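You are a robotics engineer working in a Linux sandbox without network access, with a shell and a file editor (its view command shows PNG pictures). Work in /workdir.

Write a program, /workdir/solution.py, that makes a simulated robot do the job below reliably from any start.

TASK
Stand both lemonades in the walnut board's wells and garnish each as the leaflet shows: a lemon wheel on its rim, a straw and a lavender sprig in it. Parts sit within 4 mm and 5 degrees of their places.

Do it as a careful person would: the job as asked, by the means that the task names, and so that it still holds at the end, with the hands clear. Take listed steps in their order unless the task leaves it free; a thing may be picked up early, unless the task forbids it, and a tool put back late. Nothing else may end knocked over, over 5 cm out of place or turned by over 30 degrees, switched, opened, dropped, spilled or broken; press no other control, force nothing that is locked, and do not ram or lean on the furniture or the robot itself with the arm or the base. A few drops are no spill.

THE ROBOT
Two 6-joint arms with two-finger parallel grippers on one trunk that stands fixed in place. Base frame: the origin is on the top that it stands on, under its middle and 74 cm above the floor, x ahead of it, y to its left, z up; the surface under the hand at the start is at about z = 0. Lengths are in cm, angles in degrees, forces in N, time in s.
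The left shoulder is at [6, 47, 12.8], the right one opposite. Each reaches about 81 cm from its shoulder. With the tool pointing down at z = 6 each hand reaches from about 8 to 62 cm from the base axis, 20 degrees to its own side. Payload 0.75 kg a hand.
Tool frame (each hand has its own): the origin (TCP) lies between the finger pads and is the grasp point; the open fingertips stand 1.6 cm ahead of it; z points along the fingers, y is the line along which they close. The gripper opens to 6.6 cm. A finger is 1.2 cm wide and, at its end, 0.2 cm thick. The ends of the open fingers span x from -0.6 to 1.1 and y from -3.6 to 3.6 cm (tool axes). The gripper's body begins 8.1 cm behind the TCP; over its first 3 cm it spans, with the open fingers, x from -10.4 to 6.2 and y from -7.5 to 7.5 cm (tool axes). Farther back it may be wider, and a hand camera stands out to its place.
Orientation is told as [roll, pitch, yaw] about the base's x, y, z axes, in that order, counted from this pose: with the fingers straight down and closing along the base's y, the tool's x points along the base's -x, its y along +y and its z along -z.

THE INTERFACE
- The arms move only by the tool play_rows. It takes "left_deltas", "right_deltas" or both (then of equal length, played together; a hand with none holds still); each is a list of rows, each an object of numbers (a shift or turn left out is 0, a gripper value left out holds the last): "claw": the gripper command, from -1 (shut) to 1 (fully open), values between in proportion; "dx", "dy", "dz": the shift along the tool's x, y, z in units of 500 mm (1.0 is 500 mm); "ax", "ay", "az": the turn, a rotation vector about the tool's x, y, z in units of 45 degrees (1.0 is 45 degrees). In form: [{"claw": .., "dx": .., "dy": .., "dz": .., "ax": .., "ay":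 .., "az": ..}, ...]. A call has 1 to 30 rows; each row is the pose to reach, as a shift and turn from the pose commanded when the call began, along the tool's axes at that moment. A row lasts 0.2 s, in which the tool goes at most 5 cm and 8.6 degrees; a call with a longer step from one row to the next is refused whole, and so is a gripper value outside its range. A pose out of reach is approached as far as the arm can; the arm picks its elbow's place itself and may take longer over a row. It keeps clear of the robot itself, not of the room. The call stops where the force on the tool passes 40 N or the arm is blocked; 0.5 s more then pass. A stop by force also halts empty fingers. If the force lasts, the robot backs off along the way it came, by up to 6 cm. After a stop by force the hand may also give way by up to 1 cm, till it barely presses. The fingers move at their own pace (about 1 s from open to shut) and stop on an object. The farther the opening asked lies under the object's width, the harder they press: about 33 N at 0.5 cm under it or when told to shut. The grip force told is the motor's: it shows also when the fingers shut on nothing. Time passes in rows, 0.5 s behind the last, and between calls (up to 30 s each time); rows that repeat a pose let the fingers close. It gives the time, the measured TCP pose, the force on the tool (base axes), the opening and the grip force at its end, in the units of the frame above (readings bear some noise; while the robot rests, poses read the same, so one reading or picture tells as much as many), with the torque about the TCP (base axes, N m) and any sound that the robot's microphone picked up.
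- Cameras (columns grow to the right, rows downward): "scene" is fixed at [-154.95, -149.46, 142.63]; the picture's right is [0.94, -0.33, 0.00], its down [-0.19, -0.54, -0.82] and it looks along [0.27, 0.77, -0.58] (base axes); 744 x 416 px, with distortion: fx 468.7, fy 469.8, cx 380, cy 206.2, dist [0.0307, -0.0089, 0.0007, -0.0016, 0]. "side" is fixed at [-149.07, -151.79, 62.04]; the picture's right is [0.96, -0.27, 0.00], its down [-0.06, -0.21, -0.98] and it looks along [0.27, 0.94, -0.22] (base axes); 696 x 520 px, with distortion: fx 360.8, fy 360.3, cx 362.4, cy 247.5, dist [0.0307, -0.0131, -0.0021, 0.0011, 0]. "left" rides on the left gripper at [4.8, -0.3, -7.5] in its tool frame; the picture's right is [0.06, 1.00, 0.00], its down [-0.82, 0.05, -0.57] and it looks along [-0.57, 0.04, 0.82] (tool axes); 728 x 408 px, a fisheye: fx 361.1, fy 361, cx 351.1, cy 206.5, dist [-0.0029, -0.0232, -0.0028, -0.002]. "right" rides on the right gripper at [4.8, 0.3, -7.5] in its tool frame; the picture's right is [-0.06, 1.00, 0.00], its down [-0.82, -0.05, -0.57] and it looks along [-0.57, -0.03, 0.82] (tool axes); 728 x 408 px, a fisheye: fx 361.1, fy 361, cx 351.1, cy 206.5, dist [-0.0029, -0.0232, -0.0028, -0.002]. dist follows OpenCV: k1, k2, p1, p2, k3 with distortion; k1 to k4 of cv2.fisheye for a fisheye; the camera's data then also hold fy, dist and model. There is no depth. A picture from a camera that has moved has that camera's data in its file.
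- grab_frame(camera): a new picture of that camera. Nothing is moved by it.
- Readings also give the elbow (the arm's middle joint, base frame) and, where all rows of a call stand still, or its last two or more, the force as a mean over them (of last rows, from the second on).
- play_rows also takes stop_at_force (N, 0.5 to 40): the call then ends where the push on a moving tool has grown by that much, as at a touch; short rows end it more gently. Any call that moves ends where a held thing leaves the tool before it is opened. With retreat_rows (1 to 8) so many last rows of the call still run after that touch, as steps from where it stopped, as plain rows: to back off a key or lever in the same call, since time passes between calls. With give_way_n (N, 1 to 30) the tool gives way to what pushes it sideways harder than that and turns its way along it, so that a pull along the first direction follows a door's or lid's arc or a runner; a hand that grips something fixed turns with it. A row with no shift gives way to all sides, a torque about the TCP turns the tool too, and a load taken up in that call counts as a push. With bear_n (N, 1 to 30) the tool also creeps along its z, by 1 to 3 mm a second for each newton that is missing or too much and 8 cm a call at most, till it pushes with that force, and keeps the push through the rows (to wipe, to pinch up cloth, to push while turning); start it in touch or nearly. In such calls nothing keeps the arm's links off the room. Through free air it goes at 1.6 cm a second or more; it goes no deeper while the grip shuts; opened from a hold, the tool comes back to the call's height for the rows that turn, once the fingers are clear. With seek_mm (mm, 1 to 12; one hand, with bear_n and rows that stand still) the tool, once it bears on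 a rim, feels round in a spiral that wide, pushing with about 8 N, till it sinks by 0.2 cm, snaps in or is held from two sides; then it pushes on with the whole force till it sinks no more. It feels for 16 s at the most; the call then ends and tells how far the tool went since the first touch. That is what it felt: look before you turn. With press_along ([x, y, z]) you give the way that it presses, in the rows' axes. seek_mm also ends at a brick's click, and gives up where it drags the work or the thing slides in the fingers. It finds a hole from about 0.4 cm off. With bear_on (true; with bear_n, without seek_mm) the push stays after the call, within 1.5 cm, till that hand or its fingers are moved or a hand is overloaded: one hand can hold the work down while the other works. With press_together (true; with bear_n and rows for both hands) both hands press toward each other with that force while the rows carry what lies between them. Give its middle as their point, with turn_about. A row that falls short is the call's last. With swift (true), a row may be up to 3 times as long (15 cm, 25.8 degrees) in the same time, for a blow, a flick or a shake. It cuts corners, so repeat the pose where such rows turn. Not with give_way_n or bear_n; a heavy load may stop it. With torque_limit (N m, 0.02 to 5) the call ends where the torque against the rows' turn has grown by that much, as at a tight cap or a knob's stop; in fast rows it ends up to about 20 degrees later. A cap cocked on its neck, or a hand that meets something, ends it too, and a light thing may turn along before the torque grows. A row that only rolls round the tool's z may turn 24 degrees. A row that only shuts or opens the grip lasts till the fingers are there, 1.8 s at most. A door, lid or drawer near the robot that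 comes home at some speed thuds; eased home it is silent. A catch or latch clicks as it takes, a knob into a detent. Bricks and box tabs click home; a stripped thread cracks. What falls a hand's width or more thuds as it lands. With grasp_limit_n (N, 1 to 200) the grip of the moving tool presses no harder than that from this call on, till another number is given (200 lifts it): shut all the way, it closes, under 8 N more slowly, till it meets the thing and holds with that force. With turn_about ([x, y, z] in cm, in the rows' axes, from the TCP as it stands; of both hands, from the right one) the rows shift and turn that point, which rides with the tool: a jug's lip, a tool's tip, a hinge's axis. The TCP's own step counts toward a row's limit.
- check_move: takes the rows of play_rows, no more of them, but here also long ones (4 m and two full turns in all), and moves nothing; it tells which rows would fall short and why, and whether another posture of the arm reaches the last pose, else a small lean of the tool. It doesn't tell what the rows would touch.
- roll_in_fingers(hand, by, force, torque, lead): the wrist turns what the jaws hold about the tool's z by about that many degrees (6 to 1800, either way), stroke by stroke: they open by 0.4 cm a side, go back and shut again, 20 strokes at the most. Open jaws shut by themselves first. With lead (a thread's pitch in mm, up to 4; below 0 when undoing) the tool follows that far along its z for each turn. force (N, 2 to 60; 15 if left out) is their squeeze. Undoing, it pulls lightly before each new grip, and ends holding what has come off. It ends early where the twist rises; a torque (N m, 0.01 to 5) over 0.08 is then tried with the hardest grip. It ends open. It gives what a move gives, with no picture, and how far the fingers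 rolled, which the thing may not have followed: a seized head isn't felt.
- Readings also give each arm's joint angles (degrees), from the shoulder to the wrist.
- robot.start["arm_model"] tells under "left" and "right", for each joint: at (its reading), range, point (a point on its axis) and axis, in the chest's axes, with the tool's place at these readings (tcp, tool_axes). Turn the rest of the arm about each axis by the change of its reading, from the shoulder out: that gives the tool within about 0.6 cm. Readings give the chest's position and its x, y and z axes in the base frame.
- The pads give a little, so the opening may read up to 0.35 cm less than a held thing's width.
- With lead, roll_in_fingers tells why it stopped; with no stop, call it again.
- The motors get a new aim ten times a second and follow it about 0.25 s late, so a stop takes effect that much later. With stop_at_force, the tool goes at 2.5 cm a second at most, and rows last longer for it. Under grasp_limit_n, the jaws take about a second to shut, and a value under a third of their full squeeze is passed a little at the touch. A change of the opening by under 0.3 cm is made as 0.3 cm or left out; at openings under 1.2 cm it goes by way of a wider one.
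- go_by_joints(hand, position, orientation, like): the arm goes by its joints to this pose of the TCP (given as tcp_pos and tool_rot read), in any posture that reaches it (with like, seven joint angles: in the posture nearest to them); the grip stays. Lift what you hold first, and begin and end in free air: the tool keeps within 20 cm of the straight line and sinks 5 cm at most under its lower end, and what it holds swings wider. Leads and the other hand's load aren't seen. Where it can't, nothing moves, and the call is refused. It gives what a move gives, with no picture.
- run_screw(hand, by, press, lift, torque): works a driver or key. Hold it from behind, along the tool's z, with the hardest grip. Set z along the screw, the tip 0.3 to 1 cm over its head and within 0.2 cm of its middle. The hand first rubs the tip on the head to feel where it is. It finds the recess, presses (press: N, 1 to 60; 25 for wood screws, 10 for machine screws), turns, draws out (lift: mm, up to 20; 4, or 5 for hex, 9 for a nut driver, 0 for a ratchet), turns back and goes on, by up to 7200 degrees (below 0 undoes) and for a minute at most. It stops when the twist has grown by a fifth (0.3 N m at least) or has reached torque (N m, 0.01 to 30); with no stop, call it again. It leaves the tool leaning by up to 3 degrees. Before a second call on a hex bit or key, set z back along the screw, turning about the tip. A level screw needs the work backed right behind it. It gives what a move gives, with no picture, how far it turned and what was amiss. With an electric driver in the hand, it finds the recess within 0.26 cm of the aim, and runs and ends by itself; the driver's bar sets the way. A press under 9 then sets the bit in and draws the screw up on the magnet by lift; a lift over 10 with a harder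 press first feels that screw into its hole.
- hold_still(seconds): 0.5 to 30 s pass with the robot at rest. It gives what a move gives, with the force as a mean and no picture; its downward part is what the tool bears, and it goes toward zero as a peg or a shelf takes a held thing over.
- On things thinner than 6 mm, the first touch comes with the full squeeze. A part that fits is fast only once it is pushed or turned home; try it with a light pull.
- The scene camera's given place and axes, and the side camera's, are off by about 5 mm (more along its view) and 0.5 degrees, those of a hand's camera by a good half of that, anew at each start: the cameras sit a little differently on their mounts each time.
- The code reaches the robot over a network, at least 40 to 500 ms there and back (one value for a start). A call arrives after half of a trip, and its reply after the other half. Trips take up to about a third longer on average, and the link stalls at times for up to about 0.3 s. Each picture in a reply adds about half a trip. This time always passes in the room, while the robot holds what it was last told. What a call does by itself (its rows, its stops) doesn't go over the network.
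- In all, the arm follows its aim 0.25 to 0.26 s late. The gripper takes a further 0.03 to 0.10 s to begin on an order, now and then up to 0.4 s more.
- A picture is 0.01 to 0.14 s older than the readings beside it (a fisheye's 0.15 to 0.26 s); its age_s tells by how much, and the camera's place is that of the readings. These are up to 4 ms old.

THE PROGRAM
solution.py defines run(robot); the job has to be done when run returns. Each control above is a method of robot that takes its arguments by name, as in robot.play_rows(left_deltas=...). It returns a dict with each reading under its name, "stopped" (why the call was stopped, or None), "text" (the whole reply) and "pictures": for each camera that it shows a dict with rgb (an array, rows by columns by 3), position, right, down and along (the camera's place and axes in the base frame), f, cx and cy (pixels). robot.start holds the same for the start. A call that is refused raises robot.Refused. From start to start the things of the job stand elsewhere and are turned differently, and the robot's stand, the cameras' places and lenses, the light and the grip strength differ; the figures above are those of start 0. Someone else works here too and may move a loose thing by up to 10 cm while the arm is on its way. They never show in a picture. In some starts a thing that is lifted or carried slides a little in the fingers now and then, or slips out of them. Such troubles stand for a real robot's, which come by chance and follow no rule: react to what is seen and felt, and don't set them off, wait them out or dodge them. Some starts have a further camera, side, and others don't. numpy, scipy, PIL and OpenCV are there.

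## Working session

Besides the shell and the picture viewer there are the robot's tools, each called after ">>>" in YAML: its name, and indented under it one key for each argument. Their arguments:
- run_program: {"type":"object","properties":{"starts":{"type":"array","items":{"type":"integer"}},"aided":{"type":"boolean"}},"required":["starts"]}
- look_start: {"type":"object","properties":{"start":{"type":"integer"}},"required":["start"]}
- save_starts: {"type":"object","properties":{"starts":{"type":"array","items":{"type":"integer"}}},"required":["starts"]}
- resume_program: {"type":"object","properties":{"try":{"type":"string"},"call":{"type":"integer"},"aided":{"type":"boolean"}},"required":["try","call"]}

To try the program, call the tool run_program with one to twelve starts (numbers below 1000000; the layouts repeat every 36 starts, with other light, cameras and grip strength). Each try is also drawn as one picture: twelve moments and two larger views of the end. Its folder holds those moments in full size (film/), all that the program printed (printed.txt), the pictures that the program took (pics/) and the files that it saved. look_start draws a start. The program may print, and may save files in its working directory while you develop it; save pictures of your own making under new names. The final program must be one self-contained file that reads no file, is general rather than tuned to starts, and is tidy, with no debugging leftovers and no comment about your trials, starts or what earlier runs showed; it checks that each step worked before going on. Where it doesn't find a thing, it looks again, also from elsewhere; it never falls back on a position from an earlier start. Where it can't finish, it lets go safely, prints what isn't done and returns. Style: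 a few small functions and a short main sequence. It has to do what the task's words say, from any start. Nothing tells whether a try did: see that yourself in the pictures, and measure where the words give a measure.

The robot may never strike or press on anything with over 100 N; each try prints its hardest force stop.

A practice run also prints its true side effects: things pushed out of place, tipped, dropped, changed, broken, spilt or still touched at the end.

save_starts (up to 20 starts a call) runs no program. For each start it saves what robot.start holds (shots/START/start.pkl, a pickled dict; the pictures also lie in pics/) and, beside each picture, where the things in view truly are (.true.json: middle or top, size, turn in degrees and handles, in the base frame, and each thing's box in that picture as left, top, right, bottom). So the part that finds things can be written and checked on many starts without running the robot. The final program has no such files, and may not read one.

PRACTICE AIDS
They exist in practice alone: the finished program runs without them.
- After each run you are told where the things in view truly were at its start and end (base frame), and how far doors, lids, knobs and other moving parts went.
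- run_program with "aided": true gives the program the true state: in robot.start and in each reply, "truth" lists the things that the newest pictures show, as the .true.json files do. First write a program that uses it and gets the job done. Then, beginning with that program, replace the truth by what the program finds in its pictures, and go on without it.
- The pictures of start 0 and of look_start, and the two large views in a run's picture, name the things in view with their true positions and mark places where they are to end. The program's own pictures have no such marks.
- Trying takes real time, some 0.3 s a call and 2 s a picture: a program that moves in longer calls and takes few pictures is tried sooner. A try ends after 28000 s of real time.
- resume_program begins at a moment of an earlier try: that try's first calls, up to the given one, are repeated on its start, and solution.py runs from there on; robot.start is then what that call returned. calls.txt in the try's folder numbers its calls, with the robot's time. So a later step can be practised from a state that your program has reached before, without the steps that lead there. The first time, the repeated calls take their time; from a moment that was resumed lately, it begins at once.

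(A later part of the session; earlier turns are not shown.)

```bash
cd /workdir && cat src/d_arm.py src/e_plan.py
```

```text
# ---------------------------------------------------------------- arms

# The hand as balls [x, y, z, radius] in tool axes; the fingers' y is counted from the pad.
FINGER_BALLS = np.array([[0.3, 0.1, 1.1, 0.55], [0.3, 0.4, 0.1, 0.75], [0.2, 0.9, -1.2, 1.0], [0.8, 1.4, -2.7, 1.2],
                         [-0.9, 1.4, -2.7, 1.2], [1.0, 1.6, -4.6, 1.4], [-1.5, 1.6, -4.6, 1.4], [0.6, 2.0, -6.8, 1.8],
                         [-1.5, 2.0, -6.8, 1.8]])
BODY_BALLS = np.array([[-0.4, y, -10.6, 3.0] for y in (-5.2, -1.8, 1.8, 5.2)] + [
    [5.0, 0, -8.3, 1.6], [-8.0, 0, -10.6, 3.0], [-4.5, 0, -11.5, 2.6], [0, 0, -14.5, 4.0], [0, 0, -20, 3.6]])
# Prior spreads of an arm's calibration: six joint offsets, a shift, and a turn of the camera.
CALIBRATION_SPREAD = np.array([1.5, 1.2, 1.2, 3.5, 1.8, 3.5, 0.35, 0.35, 0.25, 0.2, 0.2, 0.2])


class Arm:
    """One arm: where it truly is, what its camera sees, and how to move it against its joints' friction."""

    def __init__(self, robot, hand):
        self.robot, self.hand = robot, hand
        self.calibration, self.slack = np.zeros(12), np.zeros(6)
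        self.held = None  # in tool axes
        self.read(robot.start)
        p, R = forward(hand, self.q)[:2]
        self.picture = robot.start["pictures"][hand]
        eye, axes = self.given_eye(self.picture)
        self.given_mount = self.mount = R.T @ (eye - p), R.T @ axes

    @staticmethod
    def given_eye(picture):
        axes = np.array([picture["right"], picture["down"], picture["along"]], float).T
        return np.array(picture["position"], float), Rotation.from_matrix(axes).as_matrix()

    def read(self, reply):
        R = Rotation.from_euler("xyz", reply[self.hand + "_tool_rot"], degrees=True).as_matrix() @ DOWN
        self.q = inverse(self.hand, np.array(reply[self.hand + "_tcp_pos"], float), R)
        self.gap, self.reply = reply[self.hand + "_finger_gap"], reply

    def true_tool(self, q, calibration=None):
        calibration = self.calibration if calibration is None else calibration
        p, R = forward(self.hand, q + calibration[:6])[:2]
        return p + calibration[6:9], R

    def true_mount(self, calibration=None):
        D = turn((self.calibration if calibration is None else calibration)[9:])
        return 1.6 * Z + D @ (self.mount[0] - 1.6 * Z), D @ self.mount[1]

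    @property
    def tool(self):
        return self.true_tool(self.q)

    @property
    def pose(self):
        return pose_of(self.hand, *self.tool)

    def joints(self, poses):
        """The readings at which the tool truly has these poses."""
        return inverse(self.hand, poses[..., :3] - self.calibration[6:9], axes_of(poses)) - self.calibration[:6]

    def view_of(self, picture, gap):
        eye, axes = self.given_eye(picture)
        R = axes @ self.given_mount[1].T
        q = inverse(self.hand, eye - R @ self.given_mount[0], R)
        view = View(picture, self.true_tool(q), self.true_mount(), gap)
        view.q = q
        return view

    def look(self):
        self.wait(0.5)
        return self.view_of(self.robot.grab_frame(camera=self.hand)["pictures"][self.hand], self.gap)

    def wait(self, seconds):
        self.read(self.robot.hold_still(seconds=seconds))

    def balls(self, poses, empty=False):
        """Centres and radii of balls that fill the arm, the hand and its load (or the open hand) at some poses."""
        load, sizes = self.held.balls() if self.held and not empty else (np.zeros((0, 3)), [])
        local = np.vstack([finger_points(FINGER_BALLS[:, :3], OPEN if empty else self.gap), BODY_BALLS[:, :3], load])
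        hand = poses[..., None, :3] + local @ np.swapaxes(axes_of(poses), -1, -2)
        elbow, wrist = forward(self.hand, self.joints(poses))[2:]
        links = [shoulder(self.hand) + t * (elbow - shoulder(self.hand)) for t in (0.55, 0.7, 0.85, 1)]
        links += [elbow + t * (wrist - elbow) for t in (0.2, 0.4, 0.6, 0.8)]
        radii = np.r_[np.tile(FINGER_BALLS[:, 3], 2), BODY_BALLS[:, 3], sizes, [3.2] * 8]
        return np.concatenate([hand, np.stack(links, -2)], -2), radii

    def play(self, poses, **options):
        """Play rows through some poses. Each joint is led by its friction's dead band, and eased at the end."""
        slack, last, aims = self.slack, self.q, [self.q + FRICTION * self.slack]
        for q in self.joints(poses):
            slack, last = np.clip(slack + (q - last) / 0.05, -1, 1), q
            aims.append(q + FRICTION * slack)
        aims = np.array(aims + [aims[-1], last])
        elbow, wrist = forward(self.hand, aims)[2:]
        aims[:, 1] -= 0.02 * np.linalg.norm((wrist - shoulder(self.hand))[:, :2], axis=1)
        aims[:, 2] -= 0.017 * np.linalg.norm((wrist - elbow)[:, :2], axis=1)
        p, R = forward(self.hand, aims)[:2]
        rows = np.c_[(p[1:] - p[0]) @ R[0] / 50, turned_by(R[0].T @ R[1:]) / 45]
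        rows = [dict(zip(("dx", "dy", "dz", "ax", "ay", "az"), row)) for row in rows.tolist()]
        self.read(self.robot.play_rows(**{self.hand + "_deltas": rows}, **options))
        self.slack = np.clip((last - self.q) / FRICTION, -1, 1)
        if self.held and self.gap < self.held.GAPS[0]:
            name, self.held = self.held.NAME, None
            raise Missing(f"the {name} has slipped out of the fingers")
        if self.reply["stopped"]:
            raise Trouble(f"the {self.hand} arm was stopped: {self.reply['stopped']}")

    def move(self, *corners, step=2.5, **options):
        """Go straight from corner to corner."""
        poses = polyline([self.pose, *corners], step, 2 * step)[1:]
        for part in np.array_split(poses, int(np.ceil(len(poses) / 27))):
            self.play(part, **options)

    def settle(self, goal, within=0.1, lean=0.5, tries=6, step=1.0):
        """Move to a pose and correct till the readings agree with it."""
        for _ in range(tries):
            self.move(goal, step=step)
            p, R = self.tool
            miss = turned_by(R @ axes_of(goal).T)
            if np.linalg.norm(p - goal[:3]) < within and np.hypot(*miss[:2]) < lean and abs(miss[2]) < 0.8:
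                break

    def grip(self, gap, force=None):
        limit = {"grasp_limit_n": force} if force else {}
        rows = [{"claw": float(np.clip(2 * gap / OPEN - 1, -1, 1))}] * 4
        self.read(self.robot.play_rows(**{self.hand + "_deltas": rows}, **limit))


def polyline(corners, step, turn_step):
    """Poses along straight lines between corners, evenly spaced."""
    poses = [corners[0]]
    for a, b in zip(corners, corners[1:]):
        n = max(np.linalg.norm((b - a)[:3]) / step, turning(a, b) / turn_step, 1)
        poses += list(np.linspace(a, b, int(np.ceil(n)) + 1)[1:])
    return np.array(poses)


def turning(a, b):
    """An upper bound on the angle through which the tool turns from pose a to pose b."""
    yaw, pitch, tilt = np.moveaxis(np.abs(b - a)[..., 3:], -1, 0)
    lean = np.sin(np.radians(np.maximum(np.abs(a[..., 4]), np.abs(b[..., 4]))))
    return np.sqrt(yaw ** 2 + pitch ** 2 + tilt ** 2 + 2 * yaw * tilt * lean)


def fit_mount(arm, views):
    """Find where the camera sits on the hand, from the open fingers' edges in the mean of some pictures."""
    picture = dict(views[0].picture, rgb=np.mean([view.picture["rgb"] for view in views], 0))
    view = View(picture, (np.zeros(3), np.eye(3)), arm.given_mount, OPEN)
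    view.free[:] = 1
    fit = measure([view], [Fingers(np.zeros(3), np.eye(3))], [spread(0.25, 0.3), FIXED], (0.6, 0.3, 0.15, 0.07, 0.04))
    if fit.hits.sum() > 0.6 * fit.shown.sum():
        arm.mount = fit.views[0].p, fit.views[0].R


def sight_board(view, guesses):
    """Measure a view's camera against the board; None if the board is near none of the guesses.

    Gives the guess, and a function that tells how badly a camera pose and a board go with the picture.
    """
    fits = [measure([view], [guess], [spread(2, 3), FIXED], (2, 1.2, 0.6, 0.3, 0.2)) for guess in guesses]
    fit = max(fits, key=lambda fit: fit.hits.sum() ** 2 / (fit.shown.sum() + 1), default=None)
    if not fit or fit.hits.sum() < max(70, 0.6 * fit.shown.sum()):
        return None
    seen, guess = fit.views[0], fit.things[0]
    whiten = np.linalg.inv(np.linalg.cholesky(fit.covariance[:6, :6] + np.diag(spread(0.1, 0.2) ** 2)))

    def misfit(p, R, board):
        D, lever = guess.R @ board.R.T @ R @ seen.R.T, seen.tool[0] - seen.p
        return whiten @ np.r_[guess.place(board.local(p)) - seen.p + D @ lever - lever, turned_by(D)]

    return guess, misfit


def calibrate(arms, sightings, board):
    """Fit both arms' calibrations and the board's pose to all sightings (arm, readings, misfit) of the board."""
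    def board_at(x):
        return board.moved(np.r_[x[:2], 0, 0, 0, x[2]])

    def misfits(x):
        rows = [x[3:] / np.tile(CALIBRATION_SPREAD, len(arms))]
        for arm, q, misfit in sightings:
            calibration = x[3:].reshape(-1, 12)[arms.index(arm)]
            (p, R), (eye, axes) = arm.true_tool(q, calibration), arm.true_mount(calibration)
            row = misfit(p + R @ eye, R @ axes, board_at(x))
            rows.append(row / (1 + row @ row / 40) ** 0.25)
        return np.concatenate(rows)

    x = least_squares(misfits, np.concatenate([np.zeros(3)] + [arm.calibration for arm in arms]), max_nfev=12).x
    for arm, calibration in zip(arms, x[3:].reshape(-1, 12)):
        arm.calibration = calibration
    return board_at(x)


# ---------------------------------------------------------------- planning
# An obstacle is a set of upright cylinders, one a row: [x, y, radius, bottom, top].

TABLE = np.array([[0, 0, 300, -50, 0.0]])
MAST = np.array([[0, 0, 5.2, 0, 11], [0, 0, 2.6, 0, 90]])
ARM_BASES = np.array([[6, 47, 6, 0, 16.0], [6, -47, 6, 0, 16.0]])
LEAFLET_ZONE = np.array([[131 + 0.7 * z, 0, 100, 0, z + 3] for z in range(0, 25, 4)])
UNSURVEYED = np.array([[0, 0, 300, 0, 23.0]])
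EFFORT = np.array([1, 1, 1, 0.15, 0.15, 0.15])  # weights of a pose's parts in the length of a way
RANDOM = np.random.default_rng(1)


def as_obstacle(centres, radii):
    centres, radii = centres.reshape(-1, 3), np.broadcast_to(radii, centres.shape[:-1]).ravel()
    return np.c_[centres[:, :2], radii, centres[:, 2] - radii, centres[:, 2] + radii]


def distance_to(obstacle, points, far=8.0):
    """How far each point is from an obstacle, up to far; below 0 inside it."""
    flat, (ox, oy, radius, bottom, top) = points.reshape(-1, 3), obstacle.T
    low, high = np.min([ox - radius, oy - radius, bottom], 1) - far, np.max([ox + radius, oy + radius, top], 1) + far
    near = np.flatnonzero(np.all([(flat[:, i] > low[i]) & (flat[:, i] < high[i]) for i in range(3)], 0))
    x, y, z = flat[near].T.astype(np.float32, order="C")
    least, distances = np.full(len(near), far, np.float32), np.full(len(flat), far, np.float32)
    for ox, oy, radius, bottom, top in obstacle.tolist():
        side, over = np.sqrt((x - ox) ** 2 + (y - oy) ** 2) - radius, np.maximum(bottom - z, z - top)
        corner = np.sqrt(np.maximum(side, 0) ** 2 + np.maximum(over, 0) ** 2)
        least = np.minimum(least, corner + np.minimum(np.maximum(side, over), 0))
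    distances[near] = least
    return distances.reshape(points.shape[:-1])


def clearance(arm, poses, obstacles, empty=False):
    """How far the arm stays from each obstacle (last axis) at some poses."""
    centres, radii = arm.balls(poses, empty)
    return np.stack([np.min(distance_to(obstacle, centres) - radii, -1) for obstacle in obstacles], -1)


def joint_room(arm, poses):
    """Degrees to the nearest joint limit."""
    q = arm.joints(poses)
    return np.minimum(q - JOINT_LOW, JOINT_HIGH - q).min(-1)


def effort(a, b):
    return np.linalg.norm((a - b) * EFFORT, axis=-1)


def route(arm, goal, obstacles, wish=3.0):
    """Corners of a clear way to the goal, or None. A load leans no more on the way than at its ends."""
    start = arm.pose
    ends = clearance(arm, np.array([start, goal]), obstacles)
    room = min(0, *joint_room(arm, np.array([start, goal]))) - 1.5

    def cost(paths):
        run = np.pad(np.cumsum(effort(paths[:, 1:], paths[:, :-1]), 1), ((0, 0), (1, 0)))[..., None]
        allowed = np.minimum(wish, np.minimum(ends[0] + 0.15 * run, ends[1] + 0.15 * (run[:, -1:] - run)))
        clear = clearance(arm, paths, obstacles)
        strain = np.maximum(room - joint_room(arm, paths), 0).max(1)
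        strain += np.abs(np.diff(arm.joints(paths), axis=1)).max((1, 2)) > 90
        tight = np.maximum(allowed - clear, 0).max(2)
        safe = (strain == 0) & np.all(clear > np.minimum(allowed - 0.25, 1.2), (1, 2))
        return run[:, -1, 0] + 30 * tight.max(1) ** 2 + 60 * np.mean(tight, 1) + 20 * strain + 100 * ~safe, safe

    price, safe = cost(polyline([start, goal], 1, 3)[None])
    if safe[0] and price[0] < effort(start, goal) + 3:
        return [goal]
    stray = np.array([6, 6, 5, 25, 10, 8]) * ([1, 1, 1, 1, 0, 0] if arm.held else 1)
    for attempt in range(3):
        lifted = np.linspace(start, goal, 3) + np.multiply.outer([0, 4, 8, 13, 18], [0, 0, 1, 0, 0, 0])[:, None]
        elite = np.vstack([lifted, np.linspace(start, goal, 5)[None, 1:4]])
        for scale in np.geomspace(1 + attempt / 2, 0.12, 9):
            noise = RANDOM.normal(size=(100, 3, 6)) * (RANDOM.random((100, 3, 1)) < 0.6)
            vias = np.vstack([elite, elite[RANDOM.integers(len(elite), size=100)] + noise * stray * scale])
            corners = np.concatenate([np.tile(start, (len(vias), 1, 1)), vias, np.tile(goal, (len(vias), 1, 1))], 1)
            paths = np.linspace(corners[:, :-1], corners[:, 1:], 8, endpoint=False, axis=2).reshape(len(vias), -1, 6)
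            elite = vias[np.argsort(cost(np.concatenate([paths, corners[:, -1:]], 1))[0])[:10]]
        for vias in elite:
            if cost(polyline([start, *vias, goal], 0.8, 3)[None])[1][0]:
                return [*vias, goal]
    return None


def travel(arm, goals, obstacles):
    """Go to the first of some poses to which there is a clear way, and tell which it was."""
    for i, goal in enumerate(goals):
        corners = route(arm, goal, obstacles)
        if corners:
            arm.move(*corners, step=2.0 if arm.held else 3.0)
            return i
    raise Trouble(f"the {arm.hand} arm has no clear way to where it is needed")


def travel_to_best(arm, poses, scores, obstacles):
    best = np.argsort(-scores)[:4]
    return best[travel(arm, poses[best], obstacles)]


def vantages(arm, points, distance, obstacles, screens, count=20000):
    """The present pose and random ones, if clear, from which the hand's camera looks toward some points.

    Gives the poses, the camera's places, and which of the points each one shows.
    """
    eye = View(arm.picture, (np.zeros(3), np.eye(3)), arm.true_mount(), arm.gap)
    angles = RANDOM.uniform([-175, -35, -60], [175, 65, 60], (count, 3)) + [-65 * SIDE[arm.hand], 0, 0]
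    rays = eye.rays(RANDOM.uniform([0.25, 0.1], [0.75, 0.8], (count, 2)) * eye.size)
    target = eye.p + rays * RANDOM.uniform(*distance, (count, 1))
    offsets = np.einsum("nij,nj->ni", axes_of(np.pad(angles, ((0, 0), (3, 0)))), target)
    poses = np.vstack([arm.pose, np.c_[points.mean(0) - offsets, angles]])
    poses = poses[joint_room(arm, poses) > 2]
    poses = poses[clearance(arm, poses, obstacles).min(-1) > 2.5]
    pixels = eye.pixels((points - poses[:, None, :3]) @ axes_of(poses))
    seen = eye.holds(pixels, 14) & eye.shows(pixels)
    keep = np.argsort(-seen.sum(1), kind="stable")[:900]
    poses, seen = poses[keep], seen[keep]
    eyes = poses[:, :3] + axes_of(poses) @ eye.p
    sights = np.linspace(eyes[:, None], points + 4 * unit(eyes[:, None] - points), 16)
    for screen in screens:
        seen &= distance_to(screen, sights, 0.1).min(0) > 0
    if not seen.any():
        raise Trouble(f"the {arm.hand} hand has nowhere to look from")
    return poses, eyes, seen
```

```bash
cd /workdir && cat src/f_cell.py src/g_steps.py src/z_main.py
```

```text
# ---------------------------------------------------------------- the work place

LEFT_WELL, RIGHT_WELL = 0, 1
REGIONS = {"left": ((-14, -12), (46, 48)), "right": ((-14, -48), (48, 12))}  # where each hand's things may stand


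class Cell:
    """Both arms and all that is known about the things on the table."""

    def __init__(self, robot):
        self.arms = {hand: Arm(robot, hand) for hand in SIDE}
        self.board, self.stock, self.stands = None, [], []
        self.placed = {}  # by kind and well

    def other(self, arm):
        return next(other for other in self.arms.values() if other is not arm)

    def screens(self, arm, *ignored):
        """What may stand in the line of sight of an arm's camera."""
        other, things = self.other(arm), [self.board, *self.stock, *self.placed.values()]
        balls = [other.balls(other.pose)] + [thing.balls() for thing in things if thing and thing not in ignored]
        return [MAST, *self.stands, *(as_obstacle(*each) for each in balls)]

    def obstacles(self, arm, *ignored):
        return [TABLE, ARM_BASES, LEAFLET_ZONE, *self.screens(arm, *ignored)]

    def park(self, arm):
        """Take a hand up and to its own side."""
        side = SIDE[arm.hand]
        travel(arm, [np.array([19, 38 * side, z, -50 * side, 10, 0.0]) for z in (33, 38)], self.obstacles(arm))

    def offset(self, well, parts):
        """A shift given as (outward, back, up) at a well."""
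        return self.board.R @ (np.array(parts) * [np.sign(Board.WELLS[well, 0]), -1, 1])

    def seat(self, kind, well):
        """A thing of a kind in its place."""
        foot = self.board.place(Board.WELLS[well]) if kind is Glass else self.placed[Glass, well].place(0 * Z)
        return kind(np.r_[foot[:2], Board.FLOOR + kind.GRIP] + self.offset(well, kind.SEAT), self.board.R)


def first_sighting(cell, arm):
    """Look for the board from one high place after another."""
    side = SIDE[arm.hand]
    for pose in ([19, 26, 31, -88, -5, 0], [24, 22, 30, -80, -8, 0], [15, 24, 31, -95, -5, 0], [16, 34, 34, -85, 0, 0]):
        travel(arm, [np.array(pose, float) * [1, side, 1, side, 1, 1]], cell.obstacles(arm) + [UNSURVEYED])
        view = arm.look()
        sighting = sight_board(view, spot_board(view))
        if sighting:
            return view, sighting
    raise Trouble("the board is not to be seen")


def calibrate_arm(cell, arm, sightings, count=9):
    """Photograph the board from postures that differ as much as can be, and fit the arm's errors to that."""
    view, sighting = first_sighting(cell, arm)
    views = []
    for _ in range(2 * count):
        views.append(view)
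        if sighting:
            sightings.append((arm, view.q, sighting[1]))
            fit_mount(arm, views)
            cell.board = calibrate(list(cell.arms.values()), sightings, cell.board or sighting[0])
        if sum(owner is arm for owner, _, _ in sightings) >= count:
            return views
        obstacles = cell.obstacles(arm) + [UNSURVEYED]
        poses, _, seen = vantages(arm, cell.board.place(Board.MARKS), (36, 52), obstacles, cell.screens(arm))
        novelty = np.linalg.norm((arm.joints(poses)[:, None] - [v.q for v in views]) * [2, 1.5, 1, 1, 1, 0.4], axis=-1)
        travel_to_best(arm, poses, novelty.min(1) - 0.3 * effort(arm.pose, poses) + 100 * seen.sum(1), obstacles)
        view = arm.look()
        sighting = sight_board(view, [cell.board] + spot_board(view, 1))
    raise Trouble("the board was seen too seldom to calibrate the arm")


def get_ready(cell):
    """Raise both hands, calibrate both arms and find the things."""
    for arm in cell.arms.values():
        back = 6 * unit((shoulder(arm.hand) - arm.pose[:3])[:2])
        arm.move(np.r_[arm.pose[:2] + back, 30.5, arm.pose[3:]])
        cell.park(arm)
    sightings, taken = [], []
    for arm in cell.arms.values():
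        taken += [(arm, view.picture, view.gap) for view in calibrate_arm(cell, arm, sightings)]
        cell.park(arm)
    views = [arm.view_of(picture, gap) for arm, picture, gap in taken]
    for arm in cell.arms.values():
        survey(cell, arm, views)
        cell.park(arm)


def look_round(cell, arm, views):
    """Take a picture, from above all things, of that part of the arm's side which the views show least."""
    cells = grid(*REGIONS[arm.hand], 5)[1:-1, 1:-1].reshape(-1, 2)
    points = np.c_[cells, RANDOM.uniform(5, 20, len(cells))]
    count = sum(view.shows(view.pixels(points)) * (np.linalg.norm(points - view.p, axis=1) < 50) for view in views)
    obstacles = cell.obstacles(arm) + [UNSURVEYED]
    poses, eyes, seen = vantages(arm, points, (25, 45), obstacles, [], 8000)
    fresh = np.min([np.linalg.norm(eyes - view.p, axis=1) for view in views] + [np.full(len(eyes), 15)], 0)
    travel_to_best(arm, poses, (seen / (1 + count) ** 2).sum(1) * fresh / (60 + effort(arm.pose, poses)), obstacles)
    return arm.look()


def find_stock(cell, kind, views):
    """The things of a kind that wait to be placed, as far as the views show them; and whether these are all."""
    known = [thing for thing in cell.placed.values() if type(thing) is kind]
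    found = []
    for fit in spot(kind, views, *REGIONS[kind.HAND]):
        thing = fit.things[0]
        if quality(fit) > 0.3 and all(np.linalg.norm((thing.p - other.p)[:2]) > 3 for other in known + found):
            found.append(thing)
    return found[:2 - len(known)], len(known + found) >= 2


def survey(cell, arm, views=()):
    """Find the things on an arm's side, with as many new pictures as it takes."""
    views, kinds = list(views), [kind for kind in (Glass, Wheel, Straw, Sprig) if kind.HAND == arm.hand]
    for count in range(1, 11):
        views.append(look_round(cell, arm, views))
        if count >= 3:
            found, complete = zip(*(find_stock(cell, kind, views) for kind in kinds))
            if all(complete):
                break
    cell.stock = [thing for thing in cell.stock if thing.HAND != arm.hand] + sum(found, [])
    cell.stands += [thing.stand()[None] for thing in sum(found, [])]


# ---------------------------------------------------------------- taking and setting things

PINCH = np.array([0.35, 0, 1.05])  # where the fingers hold a thing, in tool axes
LOOSE, WATCHING = spread(0.6, 3), spread(0.35, 0.6)  # a thing that may have moved; a view that others correct


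def hand_pose(arm, held, p, R):
    """The tool's pose at which a held thing has its grip point at p and the axes R."""
    axes = R @ held.R.T
    return pose_of(arm.hand, p - axes @ held.p, axes)


def stance(arm, held, thing, lift, obstacles):
    """From which side the open hand best has hold of a thing: how badly that goes, and the thing turned to suit."""
    R = thing.R @ about(Z, thing.SPINS)
    poses = hand_pose(arm, held, thing.p, R)
    sweep = np.array([backed(poses, back) for back in (0, 2, 5, 9)] +
                     [shifted(poses, share * lift * thing.R[:, 2]) for share in (0.3, 0.6, 1)])
    clear, room = clearance(arm, sweep, obstacles, empty=True).min(0), joint_room(arm, sweep).min(0)
    cost = np.sum(np.maximum(3 - clear, 0) ** 2, -1) + 0.02 * np.maximum(15 - room, 0) ** 2
    cost += 1e-4 * np.sum(arm.joints(poses)[:, 3::2] ** 2, -1) + 100 * (clear.min(-1) < 0) + 100 * (room < 1)
    return cost.min(), type(thing)(thing.p, R[np.argmin(cost)])


def look_twice(cell, arm, things, keep_off=()):
    """Two pictures of some things, from near by and from directions that differ."""
    marks = [thing.place(thing.MARKS) for thing in things]
    marks = [points[points[:, 2] > thing.place(thing.sunk() * Z)[2] - 0.1] if isinstance(thing, Stick) else points
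             for thing, points in zip(things, marks)]
    obstacles, middle = cell.obstacles(arm) + list(keep_off), np.vstack(marks).mean(0)
    poses, eyes, seen = vantages(arm, np.vstack(marks), (16, 36), obstacles, cell.screens(arm))
    shares = [part.mean(1) for part in np.split(seen, np.cumsum([len(points) for points in marks])[:-1], 1)]
    sights = eyes - middle
    worth = np.prod(shares, 0) / np.linalg.norm(sights, axis=1) / (1 + ((angle_between(sights, Z) - 62) / 30) ** 2)
    level = unit(sights * [1, 1, 0])
    scores = np.outer(worth, worth) * np.abs(np.cross(level[:, None], level)[..., 2])
    scores /= 150 + effort(arm.pose, poses)[:, None] + effort(poses[:, None], poses)
    first = travel_to_best(arm, poses, scores.max(1), obstacles)
    views = [arm.look()]
    travel_to_best(arm, poses, scores[first], obstacles)
    return [arm.look()] + views


def sight(views, thing, prior):
    """Measure a thing as the newest view has it, which comes first."""
    fit = measure(views, [thing], [FIXED] + [STRAY] * (len(views) - 1) + [prior], (1.5, 0.8, 0.4, 0.15, 0.08))
    if quality(fit) < 0.2 or quality(fit, views=0) < 0.12:
        raise Missing(f"the {thing.NAME} is not where it was")
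    return fit.things[0]


def pick(cell, arm, kind, well):
    """Take a thing for a well: the one that sits badly there, else the handiest one in stock."""
    def grasp(thing, pitch):
        held = kind(PINCH, axes_of(np.array([0, 0, 0, 0, pitch, 0.0])).T)
        cost, turned = stance(arm, held, thing, lift, cell.obstacles(arm, *thing_was))
        cost += stance(arm, held, cell.seat(kind, well), kind.STAGES[0][2], cell.obstacles(arm, *thing_was))[0]
        return cost + 0.05 * abs(pitch - kind.PITCHES[0]), held, turned

    again = cell.placed.get((kind, well))
    lift, prior = (kind.STAGES[0][2], LOOSE) if again else (kind.LIFT, kind.SPREAD)
    choice = [again] if again else [thing for thing in cell.stock if type(thing) is kind]
    if not choice:
        raise Missing(f"no {kind.NAME} is to be seen")
    options = []
    for thing in choice:
        thing_was = [thing]
        options.append((min(grasp(thing, pitch)[0] for pitch in kind.PITCHES), thing))
    thing_was = [min(options, key=lambda option: option[0])[1]]
    arm.grip(OPEN)
    views = look_twice(cell, arm, thing_was)
    thing = sight(views, thing_was[0], prior)
    cost, held, thing = min((grasp(thing, pitch) for pitch in kind.PITCHES), key=lambda option: option[0])
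    if cost > 100:
        raise Trouble(f"there is no room to take the {kind.NAME}")
    start = backed(hand_pose(arm, held, thing.p, thing.R), 9)
    travel(arm, [start], cell.obstacles(arm))
    try:
        for back in (4.5, 2, 0):
            views.insert(0, arm.look())
            thing = sight(views, thing, prior)
            arm.settle(backed(hand_pose(arm, held, thing.p, thing.R), back), 0.12 if back == 0 else 0.25)
        arm.grip(0, kind.FORCE)
        if not kind.GAPS[0] < arm.gap < kind.GAPS[1]:
            raise Missing(f"the fingers have missed the {kind.NAME}")
    except Trouble:
        arm.grip(OPEN)
        arm.move(start, step=1)
        raise
    arm.held = held
    cell.placed.pop((kind, well), None)
    cell.stock = [other for other in cell.stock if other not in thing_was]
    arm.move(shifted(arm.pose, lift * thing.R[:, 2]), step=0.6)


def compare(cell, well, views, guesses, prior):
    """Measure a thing, from the best of some guesses, together with the board and what is in place at a well."""
    keys = [key for key in cell.placed if key[1] == well]
    others = [cell.board] + [cell.placed[key] for key in keys]
    spreads = [WATCHING] * len(views) + [prior, FIXED] + [spread((0.2, 0.2, 0.05), 2 * (kind is Wheel)) for kind, _ in keys]
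    if len(guesses) > 1:
        views = measure(views, others, spreads[:len(views)] + spreads[len(views) + 1:]).views
        fits = [measure(views, [guess], [FIXED] * len(views) + [prior], (1.2, 0.6, 0.3, 0.15)) for guess in guesses]
        guesses = max(fits, key=quality).things
    fit = measure(views, guesses + others, spreads, (1.5, 0.8, 0.4, 0.15, 0.08))
    if quality(fit) < 0.2 or quality(fit, 2 if keys else 1) < 0.15:
        raise Trouble(f"the {guesses[0].NAME} is not clearly seen at its place")
    cell.placed.update(zip(keys, fit.things[2:]))
    return fit.things[0]


def misfit(cell, thing, well):
    """How far a thing is off its place, in cm and in degrees."""
    seat = cell.seat(type(thing), well)
    angle = angle_between(thing.R[:, 2], Z)
    if isinstance(thing, Wheel):
        angle = np.hypot(angle, wrap(bearing(thing.R[:, 0]) - bearing(seat.R[:, 0]), 0, 180))
    middle = thing.BALLS[:, :3].mean(0)
    return np.linalg.norm(thing.place(middle) - seat.place(middle)), angle


def place(cell, arm, well):
    """Bring the held thing to its place stage by stage, watched by the other hand, and let go of it there."""
    def pose_at(stage):
        return hand_pose(arm, arm.held, cell.seat(kind, well).p + cell.offset(well, stage), axes)

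    def watch():
        thing = arm.held.carried(*arm.tool)
        way = np.vstack([np.linspace(arm.pose, pose_at(0 * Z), 4), [backed(pose_at(0 * Z), 8)]])
        base = cell.board if kind is Glass else cell.placed[Glass, well]
        views = look_twice(cell, watcher, [thing, base], [as_obstacle(*arm.balls(way, empty=True))])
        thing = compare(cell, well, views + [arm.look()], [thing], LOOSE)
        arm.held = thing.seen_from(*arm.tool)
        return thing

    kind, watcher = type(arm.held), cell.other(arm)
    axes = stance(arm, arm.held, cell.seat(kind, well), kind.STAGES[0][2], cell.obstacles(arm))[1].R
    travel(arm, [pose_at(kind.STAGES[0])], cell.obstacles(arm))
    for stage, then in zip(kind.STAGES, kind.STAGES[1:]):
        arm.settle(pose_at(stage), 0.1)
        watch()
        arm.settle(pose_at((*then[:2], stage[2])), 0.07)
    arm.settle(pose_at(kind.STAGES[-1]), 0.07, step=0.5)
    if kind.DROP > 0:
        watch()
        arm.settle(pose_at(kind.DROP * Z), 0.1, 0.15 if kind is Sprig else 0.4, 20, 0.3)
        thing = arm.held.carried(*arm.tool)
    else:
        arm.move(pose_at(kind.DROP * Z), step=0.15)
        thing = watch()
        if misfit(cell, thing, well)[0] > 0.35:
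            arm.move(shifted(arm.pose, kind.STAGES[0][2] * Z), step=0.5)
            raise Trouble(f"the {kind.NAME} did not go into its place")
    arm.held = None
    arm.grip(OPEN)
    cell.placed[kind, well] = thing
    arm.move(backed(arm.pose, 8), step=0.8)


def sits_well(cell, arm, kind, well):
    """Measure a thing that has been set, and tell whether it is in its place."""
    thing = cell.placed[kind, well]
    base = cell.board if kind is Glass else cell.placed[Glass, well]
    views = look_twice(cell, cell.other(arm), [thing, base]) + [arm.look()]
    del cell.placed[kind, well]
    try:
        thing = compare(cell, well, views, [thing] + thing.slumped(base), LOOSE)
    finally:
        cell.placed[kind, well] = thing
    distance, angle = misfit(cell, thing, well)
    if distance > 0.35 or angle > 3.5:
        return False
    if kind is not Wheel:
        cell.placed[kind, well] = kind(np.r_[thing.p[:2], cell.seat(kind, well).p[2]], np.eye(3))
    return True


def add(cell, kind, well, tries=5):
    """Set one part, and try again till it sits well."""
    arm = cell.arms[kind.HAND]
    for _ in range(tries):
        try:
            if not arm.held:
                cell.park(cell.other(arm))
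                pick(cell, arm, kind, well)
            place(cell, arm, well)
            if sits_well(cell, arm, kind, well):
                return True
        except Missing as trouble:
            print(trouble)
            survey(cell, arm)
        except Trouble as trouble:
            print(trouble)
    return False


# ---------------------------------------------------------------- the job

# In the leaflet's order; each arm serves the well that is farther from it first.
PARTS = [(Glass, RIGHT_WELL), (Glass, LEFT_WELL), (Wheel, LEFT_WELL), (Wheel, RIGHT_WELL),
         (Straw, LEFT_WELL), (Straw, RIGHT_WELL), (Sprig, RIGHT_WELL), (Sprig, LEFT_WELL)]


def work(cell):
    get_ready(cell)
    for kind, well in PARTS:
        if not add(cell, kind, well):
            print("not done:", kind.NAME, well)
            if cell.arms[kind.HAND].held or kind is Glass:
                return
    for arm in cell.arms.values():
        cell.park(arm)


def run(robot):
    work(Cell(robot))
```

```bash
cd /workdir && for f in dev/devkit.py dev/cache.py dev/mk.sh dev/rec.py dev/lib.py dev/data.py dev/t_survey.py dev/sheet.py dev/tools_layout.py; do echo "#### $f"; cat $f; done; cat shots/3/pics/*scene.true.json | head -c 3000; ls shots/3 shots/3/pics runs/012_start3 | head -40
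```

```text
#### dev/devkit.py


# ======== development only
import pickle, time, traceback, io
np.set_printoptions(precision=2, suppress=True, linewidth=200)
OUT = []; REC = []; CTX = {}
def say(*a):
    s = io.StringIO(); print(*a, file=s); OUT.append('%6.1f ' % CTX.get('t', 0) + s.getvalue().rstrip())
class Spy:
    """Records every call."""
    def __init__(s, robot): s.robot, s.start, s.n, s.Refused = robot, robot.start, 0, robot.Refused
    def __getattr__(s, name):
        def call(**kw):
            r = getattr(s.robot, name)(**kw); s.n += 1
            if 'time_s' in r: CTX['t'] = r['time_s']
            if r.get('truth'): CTX['truth'] = r['truth']
            odd = {k: v for k, v in r.items() if v and ('reach' in k or 'sound' in k or 'short' in k or k == 'stopped' or 'heard' in k or 'micro' in k)}
            if odd: say('!!', s.n, name, odd)
            return r
        return call
_look = Arm.look
def _spy_look(self):
    v = _look(self)
    REC.append(dict(hand=self.hand, picture=v.picture, tool=v.tool, mount=self.true_mount(), gap=v.gap, q=v.q, n=self.robot.n,
                    truth=CTX.get('truth'), tag=CTX.get('tag', ''), reply={k: x for k, x in self.reply.items() if k not in ('pictures', 'truth', 'text')}))
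    return v
Arm.look = _spy_look
def truth(cell, fresh=True):
    """True things in the cell's frame."""
    if fresh: cell.left.robot.grab_frame(camera='scene')
    T = CTX['truth']
    if 'gauge' not in CTX:
        b = [t for t in T if 'board' in t['name']][0]
        a = wrap(cell.board[2] - b['yaw'], 0, 180); R = about(Z, a)
        CTX['gauge'] = a, R, np.r_[cell.board[:2], 0] - R @ np.r_[b['centre'][:2], 0]
    a, R, d = CTX['gauge']; out = {}
    for t in T:
        k = {'walnut': 'board', 'slim': 'glass', 'slit': 'wheel', 'copper': 'straw', 'cut': 'sprig', 'white': 'vase', 'bamboo': 'holder', 'steel': 'dish'}.get(t['name'].split()[0], t['name'])
        out.setdefault(k, []).append(np.r_[R @ t['centre'] + d, t['yaw'] + a, t['tilt']])
    return out
def dev_run(robot, body):
    CTX['truth'] = robot.start.get('truth'); spy = Spy(robot); t0 = time.time()
    cell = Cell(spy)
    try: body(cell)
    except Exception: say(traceback.format_exc()); print('CRASH', OUT[-1][-300:])
    say('real %.0f s' % (time.time() - t0))
    open('out.txt', 'w').write('\n'.join(OUT) + '\n')
    start = {k: v for k, v in robot.start.items()}
    pickle.dump(dict(rec=REC, start=start, gauge=CTX.get('gauge'), board=cell.board, keep=CTX.get('keep'),
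                     cal={a.hand: (a.calibration, a.mount) for a in cell.arms}), open('rec.pkl', 'wb'))
def true_things(cell):
    T=truth(cell);th=cell.things;th.clear();b=cell.board
    th['board']=np.array([[*(b[:2]+s*heading(b[2])[:2]),7.5,0,1.7] for s in(-6.5,0,6.5)])
    for i,g in enumerate(T['glass']): th[f'glass{i}']=np.array([[*g[:2],2.9,0,g[2]+7.5]])
    for i,g in enumerate(T['vase']): th[f'vase{i}']=np.array([[*g[:2],2.5,0,7]])
    for i,g in enumerate(T['straw']): th[f'straw{i}']=np.array([[*g[:2],.5,0,20.6]])
    for i,g in enumerate(T['sprig']):
        d=about(Z,g[3])@about(Y,g[4])@Z;th[f'sprig{i}']=as_obstacles(g[:3]+np.arange(-3,11,1.5)[:,None]*d,1.6)
    for k,hl,r,z in(('holder',3,3.5,5),('dish',2.7,4.6,3.6)):
        g=T[k][0];th[k]=np.array([[*(g[:2]+s*hl*heading(g[3])[:2]),r,0,z] for s in(-1,1)])
    for i,g in enumerate(T['wheel']): th[f'wheel{i}']=np.array([[*(g[:2]+s*heading(g[3])[:2]),.6,0,g[2]+2.5-abs(s)*.4] for s in(-2,-1,0,1,2)])
    return T
def observe(cell,arm,pts,dist,direction,*ign,tag=''):
    obs=cell.obstacles(arm);poses,eyes=vantages(arm,pts,dist,obs,None,2.5,20000)
    go_to_best(arm,poses,dot(unit(eyes-pts.mean(0)),unit(np.array(direction,float))),obs);CTX['tag']=tag
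    return arm.look()
def state(a): return f"pose {a.pose} F {a.reply[a.hand+'_ft_force']} gap {a.gap} grip {a.reply[a.hand+'_gripper_force']}"

def fast_ready(cell):
    key=str(cell.left.robot.start['left_tcp_pos'])
    if key not in CACHE: return get_ready(cell)
    c=CACHE[key];cell.board=np.array(c['board']);cell.things['unsurveyed']=UNSURVEYED
    for a in cell.arms:
        a.calibration=np.array(c[a.hand][0]);a.mount=tuple(map(np.array,c[a.hand][1]))
        back = 6 * unit((shoulder(a.hand) - a.pose[:3])[:2]);a.move(np.r_[a.pose[:2] + back, 30.5, a.pose[3:]]);cell.park(a)
#### dev/cache.py
import pickle,glob
C={}
for f in sorted(glob.glob('/workdir/runs/*/rec.pkl')):
    import os
    j=f[:-7]+'cal.txt'
    if not os.path.exists(j):
        d=pickle.load(open(f,'rb'))
        open(j,'w').write(repr({} if d['board'] is None else {str(d['start']['left_tcp_pos']):dict(board=d['board'].tolist(),**{h:(c.tolist(),[m[0].tolist(),m[1].tolist()]) for h,(c,m) in d['cal'].items()})}))
for j in sorted(glob.glob('/workdir/runs/*/cal.txt')): C.update(eval(open(j).read()))
print('CACHE =',repr(C))
#### dev/mk.sh
#!/bin/bash
# usage: mk.sh experiment.py  -> solution.py with the dev kit
cd /workdir; (cat src/[a-y]_*.py dev/devkit.py; python3 dev/cache.py; cat dev/$1) > solution.py; python3 -m py_compile solution.py
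#### dev/rec.py
exec(open('/workdir/dev/lib.py').read())
exec(open('/workdir/dev/sheet.py').read().split("if __name__")[0])
def load(run):
    d=pickle.load(open(glob.glob(f'/workdir/runs/{run}*/rec.pkl')[0],'rb'))
    cell=Cell(Fake(d['start'])); cell.board=d['board']
    for a in cell.arms: a.calibration,a.mount=d['cal'][a.hand]
    views=[]
    for r in d['rec']:
        v=cell.arms[r['hand']=='right'].view_of(r['picture'],r['gap']); v.tag,v.hand,v.truth,v.reply=r['tag'],r['hand'],r['truth'],r['reply']; views.append(v)
    return d,cell,views
KEY={'walnut': 'board', 'slim': 'glass', 'slit': 'wheel', 'copper': 'straw', 'cut': 'sprig', 'white': 'vase', 'bamboo': 'holder', 'steel': 'dish'}
def in_cell(d,T):
    a,R,s=d['gauge'];out={}
    for t in T: out.setdefault(KEY.get(t['name'].split()[0],t['name']),[]).append(np.r_[R@t['centre']+s,t['yaw']+a,t['tilt']])
    return out
def draw(view,curves,zoom=3,box=None,size=None,flip=True,gain=1.0,text=''):
    """curves: list of (points, colour)"""
    px=[view.pixels(np.asarray(c[0]).reshape(-1,3)) for c in curves]
    if box is None:
        allp=np.vstack(px); c=(allp.min(0)+allp.max(0))/2
        if size is None: size=(200,140)
        box=(c-np.array(size)/2).round().astype(int).tolist()+list(size)
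    x,y,w,h=box
    M=np.array([[zoom,0,-x*zoom],[0,zoom,-y*zoom]],float)
    im=cv2.warpAffine(np.clip(view.picture['rgb'][...,::-1]*gain,0,255).astype(np.uint8),M,(int(w*zoom),int(h*zoom)),flags=cv2.INTER_CUBIC)
    for p,c in zip(px,curves):
        for u in (p-[x,y])*zoom:
            if np.all(np.abs(u)<1e4): cv2.circle(im,tuple((u*16).astype(int).tolist()),16,c[1],-1,cv2.LINE_AA,4)
    if flip: im=im[::-1,::-1].copy()
    if text: cv2.putText(im,text,(4,16),0,0.5,(0,255,0),1,cv2.LINE_AA)
    return im
def overlay(view,things,zoom=3,size=(200,200),reach=.1,text='',gain=1.2):
    cur=[]
    for t in things:
        pts,sl,g,c=find_edges(view,t,reach);ok=np.abs(g)<1.2
        cur+=[(pts[ok],(0,255,0)),(pts[~ok],(0,0,255))]
    if not sum(len(c[0]) for c in cur): cur=[(things[0].p[None],(255,0,0))]
    return draw(view,cur,zoom,size=size,text=text,gain=gain)
#### dev/lib.py
import glob,pickle,sys,time,os
for f in sorted(glob.glob('/workdir/src/[a-y]_*.py')): exec(compile(open(f).read(),f,'exec'))
np.set_printoptions(precision=2,suppress=True,linewidth=200)
class Fake:
    def __init__(s,start): s.start=start
#### dev/data.py
exec(open('/workdir/dev/rec.py').read())
def old_runs():
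    """(name, start, {hand:[pictures]})"""
    for d in sorted(glob.glob('/workdir/runs/00[45]_*')):
        L=pickle.load(open(d+'/log.pkl','rb'));F=pickle.load(open(d+'/fits.pkl','rb'))
        yield d[-8:],L[0][1],{h:[f[2] for f in F if f[0]==h][1:] for h in SIDE}
    d=pickle.load(open('/workdir/runs/009_start3/rec.pkl','rb'))
    yield 'start3',d['start'],{h:[r['picture'] for r in d['rec'][:18] if r['hand']==h] for h in SIDE}
def calibrated(start,pics):
    arms=[Arm(Fake(start),h) for h in SIDE];S=[];board=None
    for a in arms[::-1]:
        fit_mount(a,[a.view_of(p,6.6) for p in pics[a.hand][:6]])
        for p in pics[a.hand]:
            v=a.view_of(p,6.6);n=sum(s[0] is a for s in S)
            s=sight_board(v,spot_board(v) if n<1 else [board]+spot_board(v,1))
            if s:
                S.append((a,v.q,s[1]))
                if n<2: board=calibrate(arms,S,s[0] if board is None else board)
    board=calibrate(arms,S,board)
    return arms,board,[a.view_of(p,6.6) for a in arms for p in pics[a.hand]]
def cached():
    f='/tmp/cached.pkl'
    if not os.path.exists(f):
        out=[]
        for name,start,pics in old_runs():
            arms,board,W=calibrated(start,pics);out.append((name,start,pics,[(a.calibration,a.mount) for a in arms],board.p,board.R))
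        pickle.dump(out,open(f,'wb'))
    for name,start,pics,cal,p,R in pickle.load(open(f,'rb')):
        arms=[Arm(Fake(start),h) for h in SIDE]
        for a,c in zip(arms,cal): a.calibration,a.mount=c
        yield name,start,arms,Board(p,R),[a.view_of(p,6.6) for a in arms for p in pics[a.hand]]
#### dev/t_survey.py
exec(open('/workdir/dev/data.py').read())
KINDS=((Glass,'glass',(-14,-5),(45,48),7.5),(Sprig,'sprig',(-14,-5),(45,48),11.5),(Wheel,'wheel',(-14,-48),(48,5),0),(Straw,'straw',(-14,-48),(48,5),10))
def gauged(tr,board):
    tb=[t for t in tr if 'board' in t['name']][0];a=wrap(bearing(board.R[:,0])-tb['yaw'],0,180);R=about(Z,a)
    return in_cell(dict(gauge=(a,R,board.p-R@np.r_[tb['centre'][:2],0])),tr),a
def report(W,tr,board,kinds=KINDS):
    T,a=gauged(tr,board);print('   gauge yaw %.2f'%a)
    for kind,k,lo,hi,c in kinds:
        F=spot(kind,W,lo,hi);s=f'   {k:6}'
        for f in F:
            th=f.things[0];m=th.place(c*Z);t=min(T[k],key=lambda t:np.linalg.norm(t[:3]-m));e=m-t[:3]
            s+=(' [%5.2f %5.2f %5.2f]'%tuple(e) if np.linalg.norm(e)<4 else ' FALSE')+(' y%.1f'%wrap(bearing(th.R[:,0])-t[3],0,180) if k=='wheel' else ' t%.0f'%np.degrees(np.arccos(th.R[2,2])) if k=='sprig' else '')+' %.2f'%(f.hits.sum()/(f.shown.sum()+30))
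        print(s)
if __name__=='__main__':
  for name,start,pics in old_runs():
    arms,board,W=calibrated(start,pics);print(name,end='');report(W,start['truth'],board)
#### dev/sheet.py
import sys,glob,cv2,numpy as np
def sheet(files,out,cols=3,scale=1.0,flip=True):
    t=[]
    for f in files:
        im=cv2.imread(f) if isinstance(f,str) else f
        if isinstance(f,str):
            if flip and ('left' in f or 'right' in f): im=im[::-1,::-1].copy()
            im=cv2.resize(im,(728,408))
            cv2.putText(im,f.split('/')[-1][:-4],(5,18),0,0.6,(0,255,0),2)
        if scale!=1: im=cv2.resize(im,None,fx=scale,fy=scale,interpolation=cv2.INTER_AREA)
        t.append(im)
    while len(t)%cols: t.append(t[0]*0)
    cv2.imwrite(out,np.vstack([np.hstack(t[i:i+cols]) for i in range(0,len(t),cols)]))
if __name__=='__main__':
    sheet(sys.argv[4:],sys.argv[1],int(sys.argv[2]),float(sys.argv[3]))
#### dev/tools_layout.py
import json, pickle, numpy as np, cv2
W=330;H=330
tiles=[]
for s in range(36):
    th=json.load(open(f'shots/{s}/pics/000_scene.true.json'))['things']
    d=pickle.load(open(f'shots/{s}/start.pkl','rb'))
    im=np.full((260,W,3),255,np.uint8)
    k=3.0
    def P(x,y): return (int(W/2-y*k),int(200-x*k))
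    for t in th:
        c=t['centre'];sz=t['size'];a=np.radians(t['yaw'])
        R=np.array([[np.cos(a),-np.sin(a)],[np.sin(a),np.cos(a)]])
        col={'wal':(30,60,120),'sli':(200,0,200),'cop':(0,120,255),'cut':(0,160,0),'lea':(128,128,128),'whi':(0,0,0),'bam':(0,180,180),'ste':(255,0,0)}[t['name'][:3]]
        if 'wheel' in t['name']: col=(0,0,255)
        if 'glass' in t['name'] or 'vase' in t['name']:
            cv2.circle(im,P(*c[:2]),int(sz[0]/2*k),col,1);continue
        pts=[P(*(np.array(c[:2])+R@np.array([i*sz[0]/2,j*sz[1]/2]))) for i,j in((1,1),(1,-1),(-1,-1),(-1,1))]
        cv2.polylines(im,[np.array(pts)],True,col,1)
    for h in('left','right'):
        cv2.drawMarker(im,P(*d[h+'_tcp_pos'][:2]),(0,0,0),cv2.MARKER_CROSS,6)
        cv2.circle(im,P(*d['arm_model'][h]['point'][1][:2]),12,(0,0,0),2)
    cv2.drawMarker(im,P(0,0),(0,0,0),cv2.MARKER_TILTED_CROSS,6)
    cv2.putText(im,f"{s} n={len(th)} {'side' if 'side' in d['pictures'] else ''}",(5,15),0,0.5,(0,0,0))
    cv2.rectangle(im,(0,0),(W-1,259),(0,0,0))
    tiles.append(im)
for n in range(2):
    cv2.imwrite(f'/tmp/lay{n}.png',np.vstack([np.hstack(tiles[n*20+i*5:n*20+i*5+5]) for i in range(4)] if n==0 else [np.hstack(tiles[20+i*4:20+i*4+4]) for i in range(4)]))
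{"time_s": 0.0, "things": [{"name": "walnut serving board", "centre": [18.0, 4.5, 0.9], "size": [25.0, 12.0, 1.7], "yaw": -93.0, "tilt": 0, "foot_top_z": [0.0, 1.7], "box": [162, 182, 199, 212]}, {"name": "slim lemonade glass", "centre": [5.2, 10.1, 7.5], "size": [5.8, 5.8, 15.0], "yaw": -68.0, "tilt": 0, "foot_top_z": [0.0, 15.0], "box": [178, 181, 198, 209]}, {"name": "slit lemon wheel", "centre": [20.1, -21.1, 3.2], "size": [5.0, 0.7, 4.9], "yaw": 9.0, "tilt": 0, "foot_top_z": [0.8, 5.7], "box": [195, 164, 203, 171]}, {"name": "copper straw", "centre": [33.7, -22.4, 10.6], "size": [0.8, 0.8, 20.0], "yaw": -70.0, "tilt": 0, "foot_top_z": [0.6, 20.6], "box": [169, 139, 180, 162]}, {"name": "cut lavender sprig", "centre": [29.3, 18.6, 11.2], "size": [1.2, 1.2, 23.0], "yaw": -89.0, "tilt": 23, "foot_top_z": [0.3, 22.0], "box": [128, 174, 138, 205]}, {"name": "slim lemonade glass", "centre": [7.5, 26.5, 7.5], "size": [5.8, 5.8, 15.0], "yaw": -72.0, "tilt": 0, "foot_top_z": [0.0, 15.0], "box": [152, 200, 176, 229]}, {"name": "slit lemon wheel", "centre": [21.0, -26.6, 3.2], "size": [5.0, 0.7, 4.9], "yaw": 9.0, "tilt": 0, "foot_top_z": [0.8, 5.7]}, {"name": "copper straw", "centre": [35.6, -27.7, 10.6], "size": [0.8, 0.8, 20.0], "yaw": -70.0, "tilt": 0, "foot_top_z": [0.6, 20.6], "box": [172, 135, 183, 157]}, {"name": "cut lavender sprig", "centre": [15.7, 32.7, 11.2], "size": [1.2, 1.2, 23.0], "yaw": -91.0, "tilt": 23, "foot_top_z": [0.3, 22.1], "box": [130, 193, 142, 224]}, {"name": "leaflet", "centre": [48.0, 12.8, 13.3], "size": [42.0, 19.3, 26.5], "yaw": -103.0, "tilt": 0, "foot_top_z": [0.0, 26.5], "box": [46, 140, 164, 229]}, {"name": "white bud vase", "centre": [28.6, 21.1, 3.5], "size": [5.0, 5.0, 7.0], "yaw": -88.0, "tilt": 0, "foot_top_z": [0.0, 7.0], "box": [134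, 202, 147, 217]}, {"name": "steel garnish dish", "centre": [23.8, -23.3, 1.8], "size": [12.0, 7.0, 3.6], "yaw": -81.0, "tilt": 0, "foot_top_z": [0.0, 3.6], "box": [186, 159, 203, 175]}, {"name": "bamboo straw holder", "centre": [34.6, -25.0, 2.5], "size": [11.0, 5.5, 5.0], "yaw": -70.0, "tilt": 0, "foot_top_z": [0.0, 5.0], "box": [174, 155, 190, 171]}, {"name": "white bud vase", "centre": [14.6, 35.0, 3.5], "size": [5.0, 5.0, 7.0], "yaw": -89.0, "tilt": 0, "foot_top_z": [0.0, 7.0], "box": [140, 223, 153, 235]}]}runs/012_start3:
calls.txt
film
film.png
out.txt
pics
printed.txt
rec.pkl
solution.py

shots/3:
pics
start.pkl

shots/3/pics:
000_left.json
000_left.png
000_left.true.json
000_right.json
000_right.png
000_right.true.json
000_scene.json
000_scene.png
000_scene.true.json
000_side.json
000_side.png
000_side.true.json
```

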